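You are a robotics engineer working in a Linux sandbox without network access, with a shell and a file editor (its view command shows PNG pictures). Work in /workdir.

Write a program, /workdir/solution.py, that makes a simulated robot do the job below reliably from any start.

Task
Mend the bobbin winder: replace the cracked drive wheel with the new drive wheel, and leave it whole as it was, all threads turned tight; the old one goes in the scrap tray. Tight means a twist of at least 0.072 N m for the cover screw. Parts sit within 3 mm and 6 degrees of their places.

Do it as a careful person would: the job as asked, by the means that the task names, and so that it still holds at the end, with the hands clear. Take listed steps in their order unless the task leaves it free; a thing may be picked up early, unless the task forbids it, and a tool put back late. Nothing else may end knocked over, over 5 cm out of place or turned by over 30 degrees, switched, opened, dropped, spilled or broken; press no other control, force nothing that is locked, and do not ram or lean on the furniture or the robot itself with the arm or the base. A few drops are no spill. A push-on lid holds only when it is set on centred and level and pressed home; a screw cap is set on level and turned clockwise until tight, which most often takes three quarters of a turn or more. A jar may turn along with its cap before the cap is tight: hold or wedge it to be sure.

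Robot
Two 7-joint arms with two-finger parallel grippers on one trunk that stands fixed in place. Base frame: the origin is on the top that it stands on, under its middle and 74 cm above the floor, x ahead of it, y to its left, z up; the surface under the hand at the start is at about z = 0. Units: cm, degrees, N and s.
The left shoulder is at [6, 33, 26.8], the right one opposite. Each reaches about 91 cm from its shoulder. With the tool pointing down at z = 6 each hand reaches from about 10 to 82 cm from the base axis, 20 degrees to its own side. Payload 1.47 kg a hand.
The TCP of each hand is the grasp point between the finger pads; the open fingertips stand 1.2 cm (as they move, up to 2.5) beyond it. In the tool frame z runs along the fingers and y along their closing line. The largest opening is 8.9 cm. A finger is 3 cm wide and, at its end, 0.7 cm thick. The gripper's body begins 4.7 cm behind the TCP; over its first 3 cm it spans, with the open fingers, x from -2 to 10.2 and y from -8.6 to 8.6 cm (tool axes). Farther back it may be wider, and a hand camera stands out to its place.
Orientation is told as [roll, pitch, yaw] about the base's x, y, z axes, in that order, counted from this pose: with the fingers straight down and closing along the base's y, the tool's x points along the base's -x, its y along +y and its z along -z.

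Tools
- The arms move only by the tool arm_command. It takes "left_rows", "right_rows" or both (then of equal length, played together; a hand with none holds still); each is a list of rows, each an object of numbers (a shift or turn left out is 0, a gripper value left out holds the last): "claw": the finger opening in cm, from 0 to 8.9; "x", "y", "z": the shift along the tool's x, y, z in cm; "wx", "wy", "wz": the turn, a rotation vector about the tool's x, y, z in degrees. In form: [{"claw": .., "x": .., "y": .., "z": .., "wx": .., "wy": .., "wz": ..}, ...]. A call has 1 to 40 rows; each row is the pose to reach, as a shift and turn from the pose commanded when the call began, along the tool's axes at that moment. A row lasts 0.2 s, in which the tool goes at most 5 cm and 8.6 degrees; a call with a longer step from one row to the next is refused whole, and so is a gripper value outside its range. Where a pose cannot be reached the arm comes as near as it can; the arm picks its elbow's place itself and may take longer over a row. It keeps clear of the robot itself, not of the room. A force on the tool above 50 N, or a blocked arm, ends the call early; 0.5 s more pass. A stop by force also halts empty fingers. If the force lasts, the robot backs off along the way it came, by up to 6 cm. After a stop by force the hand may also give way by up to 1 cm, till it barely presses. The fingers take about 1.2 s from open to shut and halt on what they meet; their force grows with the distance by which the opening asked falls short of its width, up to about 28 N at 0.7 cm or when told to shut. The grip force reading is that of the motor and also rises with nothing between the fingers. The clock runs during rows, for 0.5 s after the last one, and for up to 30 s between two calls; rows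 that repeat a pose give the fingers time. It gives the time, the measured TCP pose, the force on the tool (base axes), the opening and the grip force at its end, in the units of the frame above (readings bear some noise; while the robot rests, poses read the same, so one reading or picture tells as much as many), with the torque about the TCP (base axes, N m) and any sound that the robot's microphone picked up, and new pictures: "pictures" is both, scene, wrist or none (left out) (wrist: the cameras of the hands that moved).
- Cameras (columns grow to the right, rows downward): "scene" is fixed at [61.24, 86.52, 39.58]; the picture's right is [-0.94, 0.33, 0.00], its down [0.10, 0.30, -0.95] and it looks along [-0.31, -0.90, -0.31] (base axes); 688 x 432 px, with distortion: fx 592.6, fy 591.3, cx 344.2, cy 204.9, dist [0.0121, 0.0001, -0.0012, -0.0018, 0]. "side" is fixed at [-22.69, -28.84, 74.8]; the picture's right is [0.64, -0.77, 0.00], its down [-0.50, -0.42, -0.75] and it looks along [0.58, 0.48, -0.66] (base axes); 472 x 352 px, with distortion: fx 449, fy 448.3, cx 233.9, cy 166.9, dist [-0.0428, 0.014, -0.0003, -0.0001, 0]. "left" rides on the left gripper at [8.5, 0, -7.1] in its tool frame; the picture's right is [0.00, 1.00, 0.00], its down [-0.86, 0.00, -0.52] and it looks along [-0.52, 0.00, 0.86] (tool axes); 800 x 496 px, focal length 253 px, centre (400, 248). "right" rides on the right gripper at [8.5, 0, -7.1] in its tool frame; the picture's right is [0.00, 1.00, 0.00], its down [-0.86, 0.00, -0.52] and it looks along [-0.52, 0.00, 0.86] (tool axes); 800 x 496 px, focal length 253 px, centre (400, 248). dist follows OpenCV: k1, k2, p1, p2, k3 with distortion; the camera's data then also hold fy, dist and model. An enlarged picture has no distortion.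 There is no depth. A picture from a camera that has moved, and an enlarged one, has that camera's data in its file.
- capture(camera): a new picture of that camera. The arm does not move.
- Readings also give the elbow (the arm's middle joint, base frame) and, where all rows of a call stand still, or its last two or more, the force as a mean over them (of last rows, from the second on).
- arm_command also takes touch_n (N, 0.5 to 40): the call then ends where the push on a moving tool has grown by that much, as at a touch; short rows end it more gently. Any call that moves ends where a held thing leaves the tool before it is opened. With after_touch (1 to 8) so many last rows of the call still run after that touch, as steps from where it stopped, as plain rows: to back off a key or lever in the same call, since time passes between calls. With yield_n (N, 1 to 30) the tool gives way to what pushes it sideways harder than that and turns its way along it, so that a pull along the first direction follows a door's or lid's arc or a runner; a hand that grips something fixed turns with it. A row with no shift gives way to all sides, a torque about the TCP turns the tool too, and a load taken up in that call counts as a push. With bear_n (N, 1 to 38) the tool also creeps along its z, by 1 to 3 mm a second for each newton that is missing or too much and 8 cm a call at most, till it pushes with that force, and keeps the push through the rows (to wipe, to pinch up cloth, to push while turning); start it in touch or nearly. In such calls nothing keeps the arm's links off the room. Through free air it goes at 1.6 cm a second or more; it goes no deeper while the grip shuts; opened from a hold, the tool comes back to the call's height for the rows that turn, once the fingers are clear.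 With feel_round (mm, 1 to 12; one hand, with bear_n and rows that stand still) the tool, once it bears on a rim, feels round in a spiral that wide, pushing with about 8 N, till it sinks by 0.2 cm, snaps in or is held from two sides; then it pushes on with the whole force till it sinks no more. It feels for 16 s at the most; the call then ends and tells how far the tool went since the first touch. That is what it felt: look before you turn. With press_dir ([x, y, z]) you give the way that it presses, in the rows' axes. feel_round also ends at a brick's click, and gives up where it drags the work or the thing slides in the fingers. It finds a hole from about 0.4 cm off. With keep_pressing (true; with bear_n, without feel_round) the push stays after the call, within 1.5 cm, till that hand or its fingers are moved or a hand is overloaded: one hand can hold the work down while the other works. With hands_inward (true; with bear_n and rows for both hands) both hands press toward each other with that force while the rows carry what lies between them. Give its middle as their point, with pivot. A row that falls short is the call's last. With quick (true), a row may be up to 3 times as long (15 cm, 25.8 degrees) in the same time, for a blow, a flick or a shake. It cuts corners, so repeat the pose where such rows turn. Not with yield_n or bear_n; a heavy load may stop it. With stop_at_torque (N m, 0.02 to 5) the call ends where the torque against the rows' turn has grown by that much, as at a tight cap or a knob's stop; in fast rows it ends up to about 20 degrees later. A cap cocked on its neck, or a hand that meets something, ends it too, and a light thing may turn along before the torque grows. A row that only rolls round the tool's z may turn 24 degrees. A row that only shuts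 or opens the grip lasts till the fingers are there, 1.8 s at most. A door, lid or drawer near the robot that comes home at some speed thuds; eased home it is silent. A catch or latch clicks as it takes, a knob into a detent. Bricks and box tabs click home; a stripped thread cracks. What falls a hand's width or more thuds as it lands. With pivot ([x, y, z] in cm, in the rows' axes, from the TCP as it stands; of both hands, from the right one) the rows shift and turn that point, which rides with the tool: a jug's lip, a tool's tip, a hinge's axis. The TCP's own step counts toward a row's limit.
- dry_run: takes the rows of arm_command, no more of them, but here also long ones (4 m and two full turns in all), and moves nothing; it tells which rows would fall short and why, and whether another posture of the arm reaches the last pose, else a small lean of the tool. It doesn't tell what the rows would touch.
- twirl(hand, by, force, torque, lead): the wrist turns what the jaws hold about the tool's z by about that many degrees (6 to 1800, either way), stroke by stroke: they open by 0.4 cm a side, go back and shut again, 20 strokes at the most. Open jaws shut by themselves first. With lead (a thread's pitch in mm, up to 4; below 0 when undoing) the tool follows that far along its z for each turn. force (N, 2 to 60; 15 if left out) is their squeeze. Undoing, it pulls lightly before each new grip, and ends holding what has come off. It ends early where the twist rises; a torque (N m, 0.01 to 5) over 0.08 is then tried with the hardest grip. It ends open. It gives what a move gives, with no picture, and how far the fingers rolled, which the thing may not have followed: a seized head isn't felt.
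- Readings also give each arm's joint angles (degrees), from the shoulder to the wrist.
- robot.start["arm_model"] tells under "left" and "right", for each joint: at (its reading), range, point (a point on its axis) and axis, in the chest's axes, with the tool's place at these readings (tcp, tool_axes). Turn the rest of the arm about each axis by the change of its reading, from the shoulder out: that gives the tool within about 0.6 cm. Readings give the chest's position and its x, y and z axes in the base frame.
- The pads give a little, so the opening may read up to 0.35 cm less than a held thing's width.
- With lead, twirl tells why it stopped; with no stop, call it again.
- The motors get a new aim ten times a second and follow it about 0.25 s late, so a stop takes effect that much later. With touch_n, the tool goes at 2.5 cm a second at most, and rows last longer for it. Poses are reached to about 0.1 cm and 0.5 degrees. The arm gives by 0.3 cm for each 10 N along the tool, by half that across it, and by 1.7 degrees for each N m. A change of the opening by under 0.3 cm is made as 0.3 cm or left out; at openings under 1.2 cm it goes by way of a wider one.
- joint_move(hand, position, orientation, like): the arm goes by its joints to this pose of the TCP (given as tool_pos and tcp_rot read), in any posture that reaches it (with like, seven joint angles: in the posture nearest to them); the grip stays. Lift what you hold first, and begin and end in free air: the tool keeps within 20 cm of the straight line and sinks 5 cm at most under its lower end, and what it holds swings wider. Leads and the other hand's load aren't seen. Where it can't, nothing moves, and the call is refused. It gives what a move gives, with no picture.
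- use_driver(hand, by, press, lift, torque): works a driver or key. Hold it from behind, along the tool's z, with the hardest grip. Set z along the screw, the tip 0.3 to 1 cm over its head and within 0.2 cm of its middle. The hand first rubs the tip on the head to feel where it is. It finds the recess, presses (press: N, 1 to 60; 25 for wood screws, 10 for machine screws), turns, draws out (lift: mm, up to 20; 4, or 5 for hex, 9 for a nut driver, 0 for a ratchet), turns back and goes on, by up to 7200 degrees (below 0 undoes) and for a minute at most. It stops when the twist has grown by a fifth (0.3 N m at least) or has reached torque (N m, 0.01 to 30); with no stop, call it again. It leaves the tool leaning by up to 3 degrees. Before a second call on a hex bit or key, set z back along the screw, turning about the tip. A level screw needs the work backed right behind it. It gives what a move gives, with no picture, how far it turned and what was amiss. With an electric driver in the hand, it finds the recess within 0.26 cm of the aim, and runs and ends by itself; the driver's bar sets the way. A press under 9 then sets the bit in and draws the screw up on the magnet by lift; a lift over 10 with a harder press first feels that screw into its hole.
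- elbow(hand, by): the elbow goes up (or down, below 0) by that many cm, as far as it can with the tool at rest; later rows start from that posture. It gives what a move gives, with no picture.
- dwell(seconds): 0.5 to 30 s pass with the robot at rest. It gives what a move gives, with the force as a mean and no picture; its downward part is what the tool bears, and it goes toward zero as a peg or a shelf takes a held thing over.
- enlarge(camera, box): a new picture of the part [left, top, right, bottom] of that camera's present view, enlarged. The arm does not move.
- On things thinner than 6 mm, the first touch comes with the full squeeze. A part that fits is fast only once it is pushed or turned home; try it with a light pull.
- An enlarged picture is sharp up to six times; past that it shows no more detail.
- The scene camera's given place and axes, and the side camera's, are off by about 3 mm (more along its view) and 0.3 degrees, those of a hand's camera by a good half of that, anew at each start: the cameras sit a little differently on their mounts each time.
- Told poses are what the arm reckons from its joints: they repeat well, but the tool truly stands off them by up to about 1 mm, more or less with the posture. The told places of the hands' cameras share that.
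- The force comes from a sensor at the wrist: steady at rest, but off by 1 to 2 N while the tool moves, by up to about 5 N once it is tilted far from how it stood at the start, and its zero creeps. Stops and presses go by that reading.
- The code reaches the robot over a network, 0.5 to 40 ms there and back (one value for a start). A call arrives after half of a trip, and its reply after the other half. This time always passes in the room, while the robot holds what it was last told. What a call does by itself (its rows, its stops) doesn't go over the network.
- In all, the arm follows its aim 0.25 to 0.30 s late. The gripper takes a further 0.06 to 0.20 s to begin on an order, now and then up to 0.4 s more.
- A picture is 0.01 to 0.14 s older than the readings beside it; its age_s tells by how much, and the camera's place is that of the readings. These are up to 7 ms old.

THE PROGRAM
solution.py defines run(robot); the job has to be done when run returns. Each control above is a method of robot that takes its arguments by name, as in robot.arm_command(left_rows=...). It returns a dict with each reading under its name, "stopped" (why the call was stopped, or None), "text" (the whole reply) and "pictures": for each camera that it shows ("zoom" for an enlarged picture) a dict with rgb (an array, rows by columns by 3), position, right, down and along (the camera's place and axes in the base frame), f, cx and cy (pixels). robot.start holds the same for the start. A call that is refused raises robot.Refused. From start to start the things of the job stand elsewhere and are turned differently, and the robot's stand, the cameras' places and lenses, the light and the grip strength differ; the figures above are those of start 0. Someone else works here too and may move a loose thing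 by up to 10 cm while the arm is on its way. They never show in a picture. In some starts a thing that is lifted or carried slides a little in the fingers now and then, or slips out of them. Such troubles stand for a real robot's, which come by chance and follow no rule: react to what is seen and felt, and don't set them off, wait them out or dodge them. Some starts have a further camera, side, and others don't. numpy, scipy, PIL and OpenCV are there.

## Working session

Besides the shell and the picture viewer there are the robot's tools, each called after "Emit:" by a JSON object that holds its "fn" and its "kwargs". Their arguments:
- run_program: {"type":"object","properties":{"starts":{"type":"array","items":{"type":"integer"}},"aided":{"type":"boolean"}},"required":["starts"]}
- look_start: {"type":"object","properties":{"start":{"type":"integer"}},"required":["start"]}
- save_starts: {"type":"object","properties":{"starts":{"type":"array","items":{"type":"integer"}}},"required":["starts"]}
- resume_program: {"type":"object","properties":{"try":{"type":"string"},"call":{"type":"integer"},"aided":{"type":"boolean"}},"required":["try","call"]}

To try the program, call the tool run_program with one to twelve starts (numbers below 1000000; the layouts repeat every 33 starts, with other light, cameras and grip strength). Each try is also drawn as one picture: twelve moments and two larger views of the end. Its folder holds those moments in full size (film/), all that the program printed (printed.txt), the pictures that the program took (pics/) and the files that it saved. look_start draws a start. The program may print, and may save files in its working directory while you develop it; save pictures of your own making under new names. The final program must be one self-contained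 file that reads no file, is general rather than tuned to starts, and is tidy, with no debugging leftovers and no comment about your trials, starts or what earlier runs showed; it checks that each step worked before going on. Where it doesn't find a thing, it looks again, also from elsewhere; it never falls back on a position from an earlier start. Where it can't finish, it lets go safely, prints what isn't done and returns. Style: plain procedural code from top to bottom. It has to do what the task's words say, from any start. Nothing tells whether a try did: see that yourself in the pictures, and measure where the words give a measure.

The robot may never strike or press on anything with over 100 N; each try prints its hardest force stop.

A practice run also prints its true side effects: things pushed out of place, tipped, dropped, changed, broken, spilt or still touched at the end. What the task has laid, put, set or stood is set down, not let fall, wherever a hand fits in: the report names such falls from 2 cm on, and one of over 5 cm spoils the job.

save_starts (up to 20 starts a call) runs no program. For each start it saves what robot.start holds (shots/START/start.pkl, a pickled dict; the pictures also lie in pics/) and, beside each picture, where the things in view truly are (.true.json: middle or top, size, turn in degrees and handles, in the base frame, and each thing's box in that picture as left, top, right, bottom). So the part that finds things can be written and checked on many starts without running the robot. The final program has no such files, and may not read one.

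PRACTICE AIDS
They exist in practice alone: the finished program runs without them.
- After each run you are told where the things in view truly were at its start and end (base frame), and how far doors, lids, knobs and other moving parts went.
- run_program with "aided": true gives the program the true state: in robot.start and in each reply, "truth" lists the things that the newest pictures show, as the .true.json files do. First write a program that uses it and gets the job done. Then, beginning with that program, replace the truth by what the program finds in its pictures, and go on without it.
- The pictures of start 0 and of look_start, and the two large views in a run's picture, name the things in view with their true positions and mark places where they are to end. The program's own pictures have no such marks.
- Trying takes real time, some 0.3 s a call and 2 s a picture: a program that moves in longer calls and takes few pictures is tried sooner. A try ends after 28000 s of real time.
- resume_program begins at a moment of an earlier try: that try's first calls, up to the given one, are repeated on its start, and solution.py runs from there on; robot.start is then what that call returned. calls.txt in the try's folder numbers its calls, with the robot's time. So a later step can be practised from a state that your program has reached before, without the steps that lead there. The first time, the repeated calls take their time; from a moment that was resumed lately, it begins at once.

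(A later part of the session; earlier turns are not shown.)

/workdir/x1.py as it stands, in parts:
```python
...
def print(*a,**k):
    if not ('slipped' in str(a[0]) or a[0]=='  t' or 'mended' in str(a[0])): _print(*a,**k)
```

Emit:
{"fn": "run_program", "kwargs": {"starts": [255,256,257,258,259,260,261,262,263,264,265,266]}}

```text
start 255: the program ran to its end; ended at 779 s after 584 calls; force stops 0; side effects: none; picture: runs/104_start255/film.png
truly, at the start (base frame, cm): bobbin winder middle [13.3, -5.5, 5.5], turned -84.0 degrees; new drive wheel middle [26.8, -42.0, 1.1], turned 6.0 degrees; wheel cover middle [13.0, -2.5, 6.9], turned -84.0 degrees; bobbin middle [13.0, -2.5, 10.0], turned -84.0 degrees; cover screw middle [12.5, 1.9, 8.0], turned -84.0 degrees; bobbin collar middle [13.0, -2.5, 9.0], turned -84.0 degrees; scrap top [36.6, -8.8, 0.4], turned -161.0 degrees; cross screwdriver middle [37.9, -42.7, 7.8], turned -84.0 degrees; leaflet middle [61.0, -12.9, 13.3], turned -94.0 degrees; scrap tray middle [36.6, -8.8, 1.1], turned -161.0 degrees
truly, at the end (base frame, cm): bobbin winder middle [13.3, -5.5, 5.5], turned -84.0 degrees; new drive wheel middle [12.9, -2.5, 6.9], turned 117.0 degrees; wheel cover middle [12.9, -2.6, 6.9], turned -85.0 degrees; bobbin middle [12.9, -2.5, 10.0], turned -98.0 degrees; cover screw middle [12.5, 1.9, 8.0], turned 25.0 degrees; cover screw middle [13.4, -6.9, 8.0], turned 17.0 degrees; bobbin collar middle [12.9, -2.5, 9.0], turned 113.0 degrees; cracked drive wheel middle [36.6, -8.8, 1.5], turned -118.0 degrees; scrap top [36.6, -8.8, 0.4], turned -161.0 degrees; scrap tray middle [36.6, -8.8, 1.1], turned -161.0 degrees
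Trying again: the old wheel slipped out of the fingers.
The bobbin winder is mended.

start 256: the program ran to its end; ended at 852 s after 603 calls; force stops 0; side effects: none; picture: runs/104_start256/film.png
truly, at the start (base frame, cm): bobbin winder middle [26.2, -22.7, 5.5], turned -91.0 degrees; new drive wheel middle [40.9, -39.8, 1.1], turned -127.0 degrees; wheel cover middle [26.3, -19.7, 6.9], turned -91.0 degrees; bobbin middle [26.3, -19.7, 10.0], turned -91.0 degrees; cover screw middle [26.4, -15.3, 8.0], turned -91.0 degrees; cover screw middle [26.2, -24.1, 8.0], turned -91.0 degrees; bobbin collar middle [26.3, -19.7, 9.0], turned -91.0 degrees; scrap top [15.2, -1.9, 0.4], turned -12.0 degrees; cross screwdriver middle [51.1, -30.9, 7.8], turned -42.0 degrees; leaflet middle [50.7, -9.6, 13.3], turned -50.0 degrees; scrap tray middle [15.2, -1.9, 1.1], turned -12.0 degrees
truly, at the end (base frame, cm): bobbin winder middle [26.2, -22.7, 5.5], turned -91.0 degrees; new drive wheel middle [26.3, -19.8, 6.9], turned -63.0 degrees; wheel cover middle [26.3, -19.7, 6.9], turned -92.0 degrees; bobbin middle [26.3, -19.8, 10.0], turned -81.0 degrees; cover screw middle [26.4, -15.4, 8.0], turned -47.0 degrees; cover screw middle [26.2, -24.1, 8.0], turned -19.0 degrees; bobbin collar middle [26.3, -19.8, 9.0], turned 21.0 degrees; cracked drive wheel middle [15.1, -1.8, 1.5], turned -77.0 degrees; scrap top [15.2, -1.9, 0.4], turned -12.0 degrees; leaflet middle [50.7, -9.6, 13.3], turned -50.0 degrees; cross screwdriver middle [51.1, -31.3, 7.8], turned -50.0 degrees; scrap tray middle [15.2, -1.9, 1.1], turned -12.0 degrees
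Trying again: the fingers do not get down round the cover.
The bobbin winder is mended.

start 257: the program ran to its end; ended at 833 s after 588 calls; force stops 0; side effects: none; picture: runs/104_start257/film.png
truly, at the start (base frame, cm): bobbin winder middle [31.2, -15.1, 5.5], turned -64.0 degrees; new drive wheel middle [14.4, -12.4, 1.1], turned 126.0 degrees; wheel cover middle [29.8, -12.5, 6.9], turned -64.0 degrees; bobbin middle [29.8, -12.5, 10.0], turned -64.0 degrees; cover screw middle [27.9, -8.5, 8.0], turned -64.0 degrees; cover screw middle [31.8, -16.4, 8.0], turned -64.0 degrees; bobbin collar middle [29.8, -12.5, 9.0], turned -64.0 degrees; scrap top [17.3, 8.5, 0.4], turned -52.0 degrees; cross screwdriver middle [30.3, -42.5, 7.8], turned -84.0 degrees; leaflet middle [53.1, -9.2, 13.3], turned -83.0 degrees; scrap tray middle [17.3, 8.5, 1.1], turned -52.0 degrees
truly, at the end (base frame, cm): bobbin winder middle [30.6, -14.9, 5.5], turned -61.0 degrees; new drive wheel middle [29.2, -12.3, 6.9], turned 139.0 degrees; wheel cover middle [29.1, -12.4, 6.9], turned -61.0 degrees; bobbin middle [29.2, -12.3, 10.0], turned -68.0 degrees; cover screw middle [27.0, -8.5, 8.0], turned -16.0 degrees; cover screw middle [31.3, -16.2, 8.0], turned 30.0 degrees; bobbin collar middle [29.2, -12.3, 9.0], turned 1.0 degrees; cracked drive wheel middle [17.3, 8.4, 1.5], turned -84.0 degrees; scrap top [17.3, 8.6, 0.4], turned -52.0 degrees; leaflet middle [53.1, -9.2, 13.3], turned -83.0 degrees; cross screwdriver middle [30.4, -42.5, 7.8], turned -91.0 degrees; scrap tray middle [17.3, 8.6, 1.1], turned -52.0 degrees
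Trying again: the old wheel slipped out of the fingers.
The bobbin winder is mended.

start 258: the program ran to its end; ended at 779 s after 580 calls; force stops 0; side effects: none; picture: runs/104_start258/film.png
truly, at the start (base frame, cm): bobbin winder middle [33.6, -5.0, 5.5], turned -44.0 degrees; new drive wheel middle [13.3, -15.9, 1.1], turned -30.0 degrees; wheel cover middle [31.4, -2.9, 6.9], turned -44.0 degrees; bobbin middle [31.4, -2.9, 10.0], turned -44.0 degrees; cover screw middle [28.3, 0.2, 8.0], turned -44.0 degrees; cover screw middle [34.6, -5.9, 8.0], turned -44.0 degrees; bobbin collar middle [31.4, -2.8, 9.0], turned -44.0 degrees; scrap top [13.7, 10.1, 0.4], turned -16.0 degrees; cross screwdriver middle [51.6, -27.5, 7.8], turned -45.0 degrees; leaflet middle [56.3, 4.5, 13.3], turned -41.0 degrees; scrap tray middle [13.7, 10.1, 1.1], turned -16.0 degrees
truly, at the end (base frame, cm): bobbin winder middle [33.6, -5.0, 5.5], turned -44.0 degrees; new drive wheel middle [31.5, -2.9, 6.9], turned -98.0 degrees; wheel cover middle [31.4, -2.8, 6.9], turned -44.0 degrees; bobbin middle [31.4, -2.9, 10.0], turned -27.0 degrees; cover screw middle [28.3, 0.2, 8.0], turned 5.0 degrees; cover screw middle [34.6, -6.0, 8.0], turned 16.0 degrees; bobbin collar middle [31.5, -2.9, 9.0], turned 18.0 degrees; cracked drive wheel middle [14.0, 9.9, 1.5], turned -76.0 degrees; scrap top [13.7, 10.1, 0.4], turned -16.0 degrees; leaflet middle [56.3, 4.5, 13.3], turned -41.0 degrees; scrap tray middle [13.7, 10.1, 1.1], turned -16.0 degrees; cross screwdriver middle [51.7, -27.7, 7.8], turned -40.0 degrees
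The bobbin winder is mended.

start 259: the program ran to its end; ended at 792 s after 566 calls; force stops 0; side effects: none; picture: runs/104_start259/film.png
truly, at the start (base frame, cm): bobbin winder middle [23.9, -16.6, 5.5], turned -64.0 degrees; new drive wheel middle [32.0, -34.6, 1.1], turned -85.0 degrees; wheel cover middle [22.6, -13.9, 6.9], turned -64.0 degrees; bobbin middle [22.6, -13.9, 10.0], turned -64.0 degrees; cover screw middle [20.6, -10.0, 8.0], turned -64.0 degrees; cover screw middle [24.5, -17.9, 8.0], turned -64.0 degrees; bobbin collar middle [22.6, -13.9, 9.0], turned -64.0 degrees; scrap top [18.5, 6.8, 0.4], turned -56.0 degrees; leaflet middle [50.7, -8.9, 13.3], turned -95.0 degrees; cross screwdriver middle [26.0, -45.1, 7.8], turned -88.0 degrees; scrap tray middle [18.5, 6.8, 1.1], turned -56.0 degrees
truly, at the end (base frame, cm): bobbin winder middle [23.9, -16.6, 5.5], turned -64.0 degrees; new drive wheel middle [22.5, -13.9, 6.9], turned 6.0 degrees; wheel cover middle [22.6, -13.9, 6.9], turned -65.0 degrees; bobbin middle [22.6, -13.9, 10.0], turned -70.0 degrees; cover screw middle [20.6, -10.0, 8.0], turned -4.0 degrees; cover screw middle [24.5, -17.9, 8.0], turned -13.0 degrees; bobbin collar middle [22.6, -13.9, 9.0], turned 74.0 degrees; cracked drive wheel middle [18.7, 6.7, 1.5], turned -75.0 degrees; scrap top [18.6, 6.8, 0.4], turned -56.0 degrees; scrap tray middle [18.6, 6.8, 1.1], turned -56.0 degrees; leaflet middle [50.7, -8.9, 13.3], turned -95.0 degrees; cross screwdriver middle [25.6, -45.0, 7.8], turned -87.0 degrees
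The bobbin winder is mended.

start 260: the program ran to its end; ended at 802 s after 606 calls; force stops 0; side effects: none; picture: runs/104_start260/film.png
truly, at the start (base frame, cm): bobbin winder middle [22.9, -14.9, 5.5], turned -17.0 degrees; new drive wheel middle [16.7, -31.3, 1.1], turned -167.0 degrees; wheel cover middle [20.1, -14.0, 6.9], turned -17.0 degrees; bobbin middle [20.1, -14.0, 10.0], turned -17.0 degrees; cover screw middle [15.9, -12.7, 8.0], turned -17.0 degrees; cover screw middle [24.3, -15.3, 8.0], turned -17.0 degrees; bobbin collar middle [20.1, -14.0, 9.0], turned -17.0 degrees; scrap top [12.3, 9.3, 0.4], turned -66.0 degrees; leaflet middle [50.7, -2.8, 13.3], turned -60.0 degrees; cross screwdriver middle [49.9, -27.4, 7.8], turned -46.0 degrees
truly, at the end (base frame, cm): bobbin winder middle [22.8, -14.9, 5.5], turned -17.0 degrees; new drive wheel middle [20.0, -14.1, 6.9], turned -110.0 degrees; wheel cover middle [20.0, -14.1, 6.9], turned -18.0 degrees; bobbin middle [20.0, -14.1, 10.0], turned 6.0 degrees; cover screw middle [15.8, -12.8, 8.0], turned 58.0 degrees; cover screw middle [24.2, -15.3, 8.0], turned 25.0 degrees; bobbin collar middle [20.0, -14.1, 9.0], turned 91.0 degrees; cracked drive wheel middle [12.2, 9.2, 1.5], turned 55.0 degrees; scrap top [12.3, 9.4, 0.4], turned -66.0 degrees; scrap tray middle [12.3, 9.4, 1.1], turned -66.0 degrees; cross screwdriver middle [49.8, -27.5, 7.8], turned -46.0 degrees; leaflet middle [50.7, -2.8, 13.3], turned -60.0 degrees
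The bobbin winder is mended.

start 261: the program ran to its end; ended at 800 s after 624 calls; force stops 0; side effects: none; picture: runs/104_start261/film.png
truly, at the start (base frame, cm): bobbin winder middle [18.7, -0.3, 5.5], turned -48.0 degrees; new drive wheel middle [2.3, -14.5, 1.1], turned -156.0 degrees; wheel cover middle [16.7, 1.9, 6.9], turned -48.0 degrees; bobbin middle [16.7, 1.9, 10.0], turned -48.0 degrees; cover screw middle [13.7, 5.2, 8.0], turned -48.0 degrees; cover screw middle [19.6, -1.4, 8.0], turned -48.0 degrees; bobbin collar middle [16.7, 1.9, 9.0], turned -48.0 degrees; scrap top [26.2, 25.3, 0.4], turned -79.0 degrees; cross screwdriver middle [31.4, -19.7, 7.8], turned -85.0 degrees; leaflet middle [49.9, 12.7, 13.3], turned -100.0 degrees; scrap tray middle [26.2, 25.3, 1.1], turned -79.0 degrees
truly, at the end (base frame, cm): bobbin winder middle [18.6, -0.4, 5.5], turned -48.0 degrees; new drive wheel middle [16.7, 1.8, 6.9], turned -133.0 degrees; wheel cover middle [16.6, 1.9, 6.9], turned -48.0 degrees; bobbin middle [16.6, 1.9, 10.0], turned -36.0 degrees; cover screw middle [13.6, 5.1, 8.0], turned 19.0 degrees; cover screw middle [19.6, -1.4, 8.0], turned 16.0 degrees; bobbin collar middle [16.6, 1.9, 9.0], turned 58.0 degrees; cracked drive wheel middle [26.1, 25.3, 1.5], turned -77.0 degrees; scrap top [26.2, 25.3, 0.4], turned -79.0 degrees; cross screwdriver middle [31.3, -19.6, 7.8], turned -81.0 degrees; scrap tray middle [26.2, 25.3, 1.1], turned -79.0 degrees; leaflet middle [49.9, 12.7, 13.3], turned -100.0 degrees
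Trying again: the cover slipped out of the fingers.
The bobbin winder is mended.

start 262: the program ran to its end; ended at 837 s after 590 calls; force stops 0; side effects: none; picture: runs/104_start262/film.png
truly, at the start (base frame, cm): bobbin winder middle [23.6, -19.5, 5.5], turned -99.0 degrees; new drive wheel middle [28.4, -38.7, 1.1], turned 54.0 degrees; wheel cover middle [24.1, -16.5, 6.9], turned -99.0 degrees; bobbin middle [24.1, -16.5, 10.0], turned -99.0 degrees; cover screw middle [23.4, -20.9, 8.0], turned -99.0 degrees; bobbin collar middle [24.1, -16.5, 9.0], turned -99.0 degrees; scrap top [14.7, 6.2, 0.4], turned -65.0 degrees; leaflet middle [49.4, -5.0, 13.3], turned -60.0 degrees; cross screwdriver middle [48.3, -32.7, 7.8], turned -51.0 degrees; scrap tray middle [14.7, 6.2, 1.1], turned -65.0 degrees
truly, at the end (base frame, cm): bobbin winder middle [23.7, -19.6, 5.5], turned -99.0 degrees; new drive wheel middle [24.2, -16.6, 6.9], turned 130.0 degrees; wheel cover middle [24.1, -16.7, 6.9], turned -100.0 degrees; bobbin middle [24.1, -16.7, 10.0], turned -101.0 degrees; cover screw middle [24.8, -12.3, 8.0], turned -54.0 degrees; cover screw middle [23.4, -21.0, 8.0], turned -66.0 degrees; bobbin collar middle [24.1, -16.7, 9.0], turned 14.0 degrees; cracked drive wheel middle [14.7, 6.2, 1.5], turned -76.0 degrees; scrap top [14.7, 6.2, 0.4], turned -65.0 degrees; leaflet middle [49.4, -5.0, 13.3], turned -60.0 degrees; cross screwdriver middle [48.2, -32.6, 7.8], turned -50.0 degrees; scrap tray middle [14.7, 6.2, 1.1], turned -65.0 degrees
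Trying again: the first screw has swung in the fingers.
The bobbin winder is mended.

start 263: the program ran to its end; ended at 776 s after 570 calls; force stops 0; side effects: none; picture: runs/104_start263/film.png
truly, at the start (base frame, cm): bobbin winder middle [23.7, -20.1, 5.5], turned -96.0 degrees; new drive wheel middle [44.8, -17.6, 1.1], turned -48.0 degrees; wheel cover middle [24.0, -17.1, 6.9], turned -96.0 degrees; bobbin middle [24.0, -17.1, 10.0], turned -96.0 degrees; cover screw middle [23.5, -21.5, 8.0], turned -96.0 degrees; bobbin collar middle [24.0, -17.1, 9.0], turned -96.0 degrees; scrap top [23.4, 9.6, 0.4], turned -59.0 degrees; leaflet middle [59.4, -7.5, 13.3], turned -55.0 degrees; cross screwdriver middle [52.3, -31.7, 7.8], turned -48.0 degrees; scrap tray middle [23.4, 9.6, 1.1], turned -59.0 degrees
truly, at the end (base frame, cm): bobbin winder middle [23.6, -20.1, 5.5], turned -96.0 degrees; new drive wheel middle [24.0, -17.1, 6.9], turned -9.0 degrees; wheel cover middle [24.0, -17.0, 6.9], turned -97.0 degrees; bobbin middle [23.9, -17.1, 10.0], turned -93.0 degrees; cover screw middle [24.4, -12.7, 8.0], turned -81.0 degrees; cover screw middle [23.5, -21.5, 8.0], turned -26.0 degrees; bobbin collar middle [24.0, -17.1, 9.0], turned 46.0 degrees; cracked drive wheel middle [23.2, 9.7, 1.5], turned -77.0 degrees; scrap top [23.4, 9.6, 0.4], turned -59.0 degrees; cross screwdriver middle [52.2, -31.7, 7.8], turned -45.0 degrees; scrap tray middle [23.4, 9.6, 1.1], turned -59.0 degrees; leaflet middle [59.4, -7.5, 13.3], turned -55.0 degrees
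The bobbin winder is mended.

start 264: the program ran to its end; ended at 739 s after 577 calls; force stops 0; side effects: none; picture: runs/104_start264/film.png
truly, at the start (base frame, cm): bobbin winder middle [18.6, 1.2, 5.5], turned -88.0 degrees; new drive wheel middle [41.3, 9.1, 1.1], turned -4.0 degrees; wheel cover middle [18.5, 4.2, 6.9], turned -88.0 degrees; bobbin middle [18.5, 4.2, 10.0], turned -88.0 degrees; cover screw middle [18.4, 8.6, 8.0], turned -88.0 degrees; cover screw middle [18.6, -0.2, 8.0], turned -88.0 degrees; bobbin collar middle [18.5, 4.2, 9.0], turned -88.0 degrees; scrap top [35.8, 27.7, 0.4], turned -109.0 degrees; leaflet middle [56.7, 11.9, 13.3], turned -93.0 degrees; scrap tray middle [35.8, 27.7, 1.1], turned -109.0 degrees
truly, at the end (base frame, cm): bobbin winder middle [18.6, 1.2, 5.5], turned -89.0 degrees; new drive wheel middle [18.5, 4.2, 6.9], turned 23.0 degrees; wheel cover middle [18.5, 4.2, 6.9], turned -90.0 degrees; bobbin middle [18.5, 4.2, 10.0], turned -96.0 degrees; cover screw middle [18.4, 8.6, 8.0], turned -21.0 degrees; cover screw middle [18.6, -0.2, 8.0], turned -57.0 degrees; bobbin collar middle [18.5, 4.2, 9.0], turned 107.0 degrees; cracked drive wheel middle [35.7, 27.7, 1.5], turned -98.0 degrees; scrap top [35.8, 27.7, 0.4], turned -109.0 degrees; cross screwdriver middle [33.8, -24.3, 7.8], turned -82.0 degrees; scrap tray middle [35.8, 27.7, 1.1], turned -109.0 degrees; leaflet middle [56.7, 11.9, 13.3], turned -93.0 degrees
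The bobbin winder is mended.

start 265: the program ran to its end; ended at 749 s after 571 calls; force stops 0; side effects: none; picture: runs/104_start265/film.png
truly, at the start (base frame, cm): bobbin winder middle [31.4, -21.0, 5.5], turned -55.0 degrees; new drive wheel middle [36.6, -41.3, 1.1], turned -155.0 degrees; wheel cover middle [29.7, -18.5, 6.9], turned -55.0 degrees; bobbin middle [29.7, -18.5, 10.0], turned -55.0 degrees; cover screw middle [27.2, -14.9, 8.0], turned -55.0 degrees; cover screw middle [32.2, -22.1, 8.0], turned -55.0 degrees; bobbin collar middle [29.7, -18.5, 9.0], turned -55.0 degrees; scrap top [11.2, -7.8, 0.4], turned -83.0 degrees; cross screwdriver middle [53.9, -33.4, 7.8], turned -47.0 degrees; leaflet middle [57.1, -1.5, 13.3], turned -51.0 degrees; scrap tray middle [11.2, -7.8, 1.1], turned -83.0 degrees
truly, at the end (base frame, cm): bobbin winder middle [31.2, -21.0, 5.5], turned -54.0 degrees; new drive wheel middle [29.5, -18.6, 6.9], turned -164.0 degrees; wheel cover middle [29.5, -18.4, 6.9], turned -54.0 degrees; bobbin middle [29.5, -18.5, 10.0], turned -46.0 degrees; cover screw middle [26.9, -15.0, 8.0], turned -16.0 degrees; cover screw middle [32.0, -22.1, 8.0], turned -1.0 degrees; bobbin collar middle [29.5, -18.6, 9.0], turned -9.0 degrees; cracked drive wheel middle [11.4, -7.7, 1.5], turned 55.0 degrees; scrap top [11.2, -7.8, 0.4], turned -83.0 degrees; cross screwdriver middle [53.8, -33.4, 7.8], turned -39.0 degrees; scrap tray middle [11.2, -7.8, 1.1], turned -83.0 degrees; leaflet middle [57.1, -1.5, 13.3], turned -51.0 degrees
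The bobbin winder is mended.

start 266: the program ran to its end; ended at 781 s after 595 calls; force stops 0; side effects: none; picture: runs/104_start266/film.png
truly, at the start (base frame, cm): bobbin winder middle [14.2, -17.8, 5.5], turned -50.0 degrees; new drive wheel middle [24.4, -4.5, 1.1], turned -119.0 degrees; wheel cover middle [12.2, -15.5, 6.9], turned -50.0 degrees; bobbin middle [12.2, -15.5, 10.0], turned -50.0 degrees; cover screw middle [9.4, -12.2, 8.0], turned -50.0 degrees; cover screw middle [15.1, -18.9, 8.0], turned -50.0 degrees; bobbin collar middle [12.2, -15.5, 9.0], turned -50.0 degrees; scrap top [16.5, 3.5, 0.4], turned -30.0 degrees; leaflet middle [49.7, 3.1, 13.3], turned -35.0 degrees; cross screwdriver middle [49.2, -31.7, 7.8], turned -45.0 degrees; scrap tray middle [16.5, 3.5, 1.1], turned -30.0 degrees
truly, at the end (base frame, cm): bobbin winder middle [14.2, -17.8, 5.5], turned -50.0 degrees; new drive wheel middle [12.3, -15.6, 6.9], turned -73.0 degrees; wheel cover middle [12.3, -15.6, 6.9], turned -50.0 degrees; bobbin middle [12.2, -15.5, 10.0], turned -38.0 degrees; cover screw middle [9.4, -12.2, 8.0], turned 17.0 degrees; cover screw middle [15.1, -18.9, 8.0], turned 53.0 degrees; bobbin collar middle [12.2, -15.5, 9.0], turned 13.0 degrees; cracked drive wheel middle [16.5, 3.4, 1.5], turned -75.0 degrees; scrap top [16.5, 3.5, 0.4], turned -30.0 degrees; scrap tray middle [16.5, 3.5, 1.1], turned -30.0 degrees; leaflet middle [49.7, 3.1, 13.3], turned -35.0 degrees; cross screwdriver middle [49.2, -31.8, 7.8], turned -44.0 degrees
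The bobbin winder is mended.
```

View /workdir/runs/104_start255/film.png

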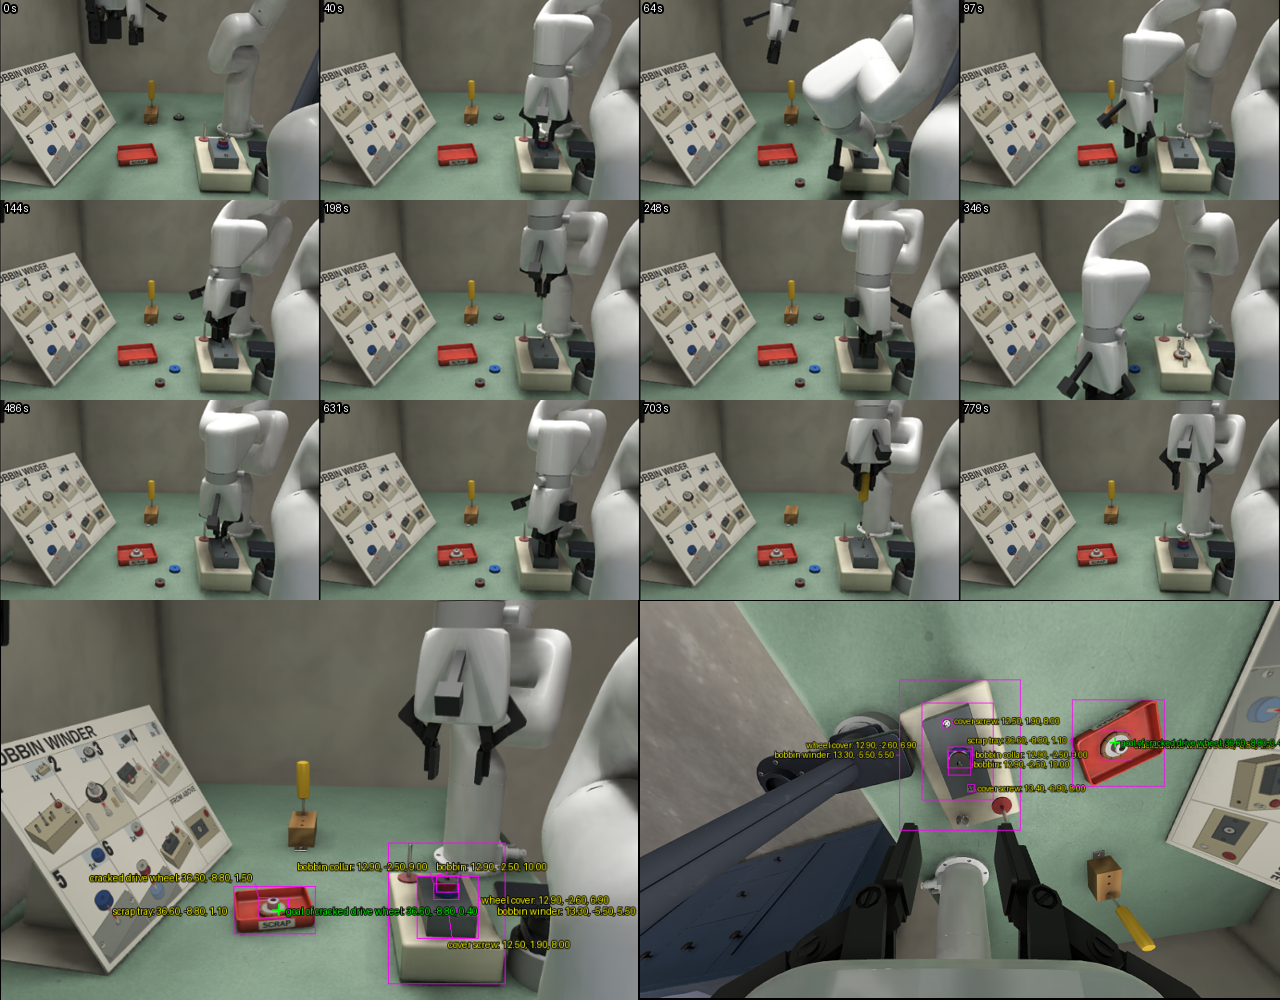

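View /workdir/runs/104_start257/film.png

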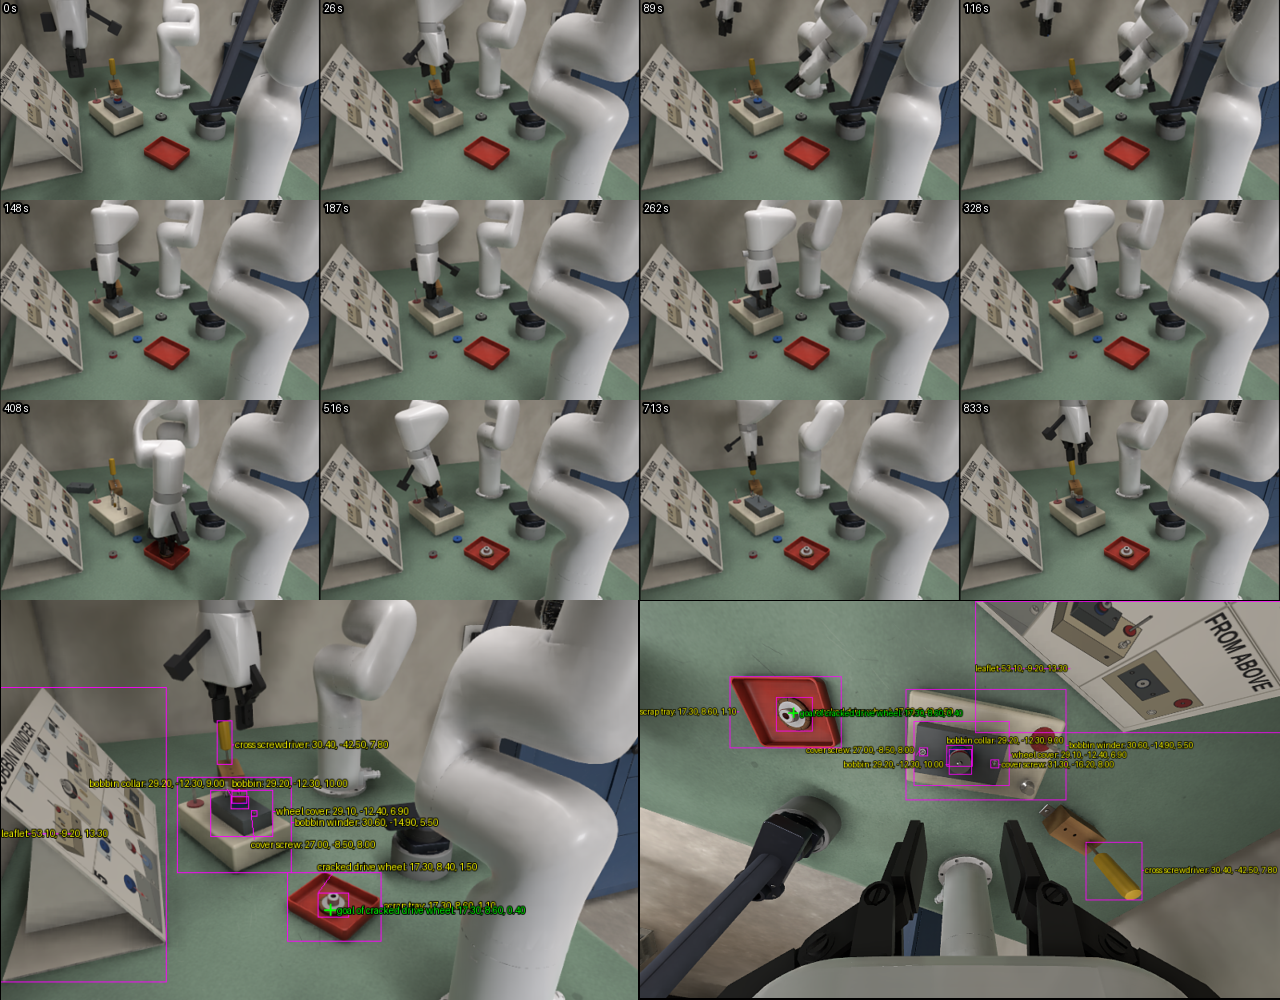

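```bash
cd /workdir; cmp solution.py runs/104_start266/solution.py && cmp solution.py solution_104.py && echo identical; grep -n "open(\|pickle\|truth\|STOP_AT\|imwrite" solution.py | head; python3 - <<'EOF'
import ast,re
s=open('/workdir/solution.py').read(); t=ast.parse(s)
names=[n.name for n in t.body if isinstance(n,(ast.FunctionDef,ast.ClassDef))]+[x.id for n in t.body if isinstance(n,ast.Assign) for g in n.targets for x in ast.walk(g) if isinstance(x,ast.Name)]
print('unused:',[n for n in names if len(re.findall(r'\b'+n+r'\b',s))<2])
EOF
```

```text
identical
unused: []
```

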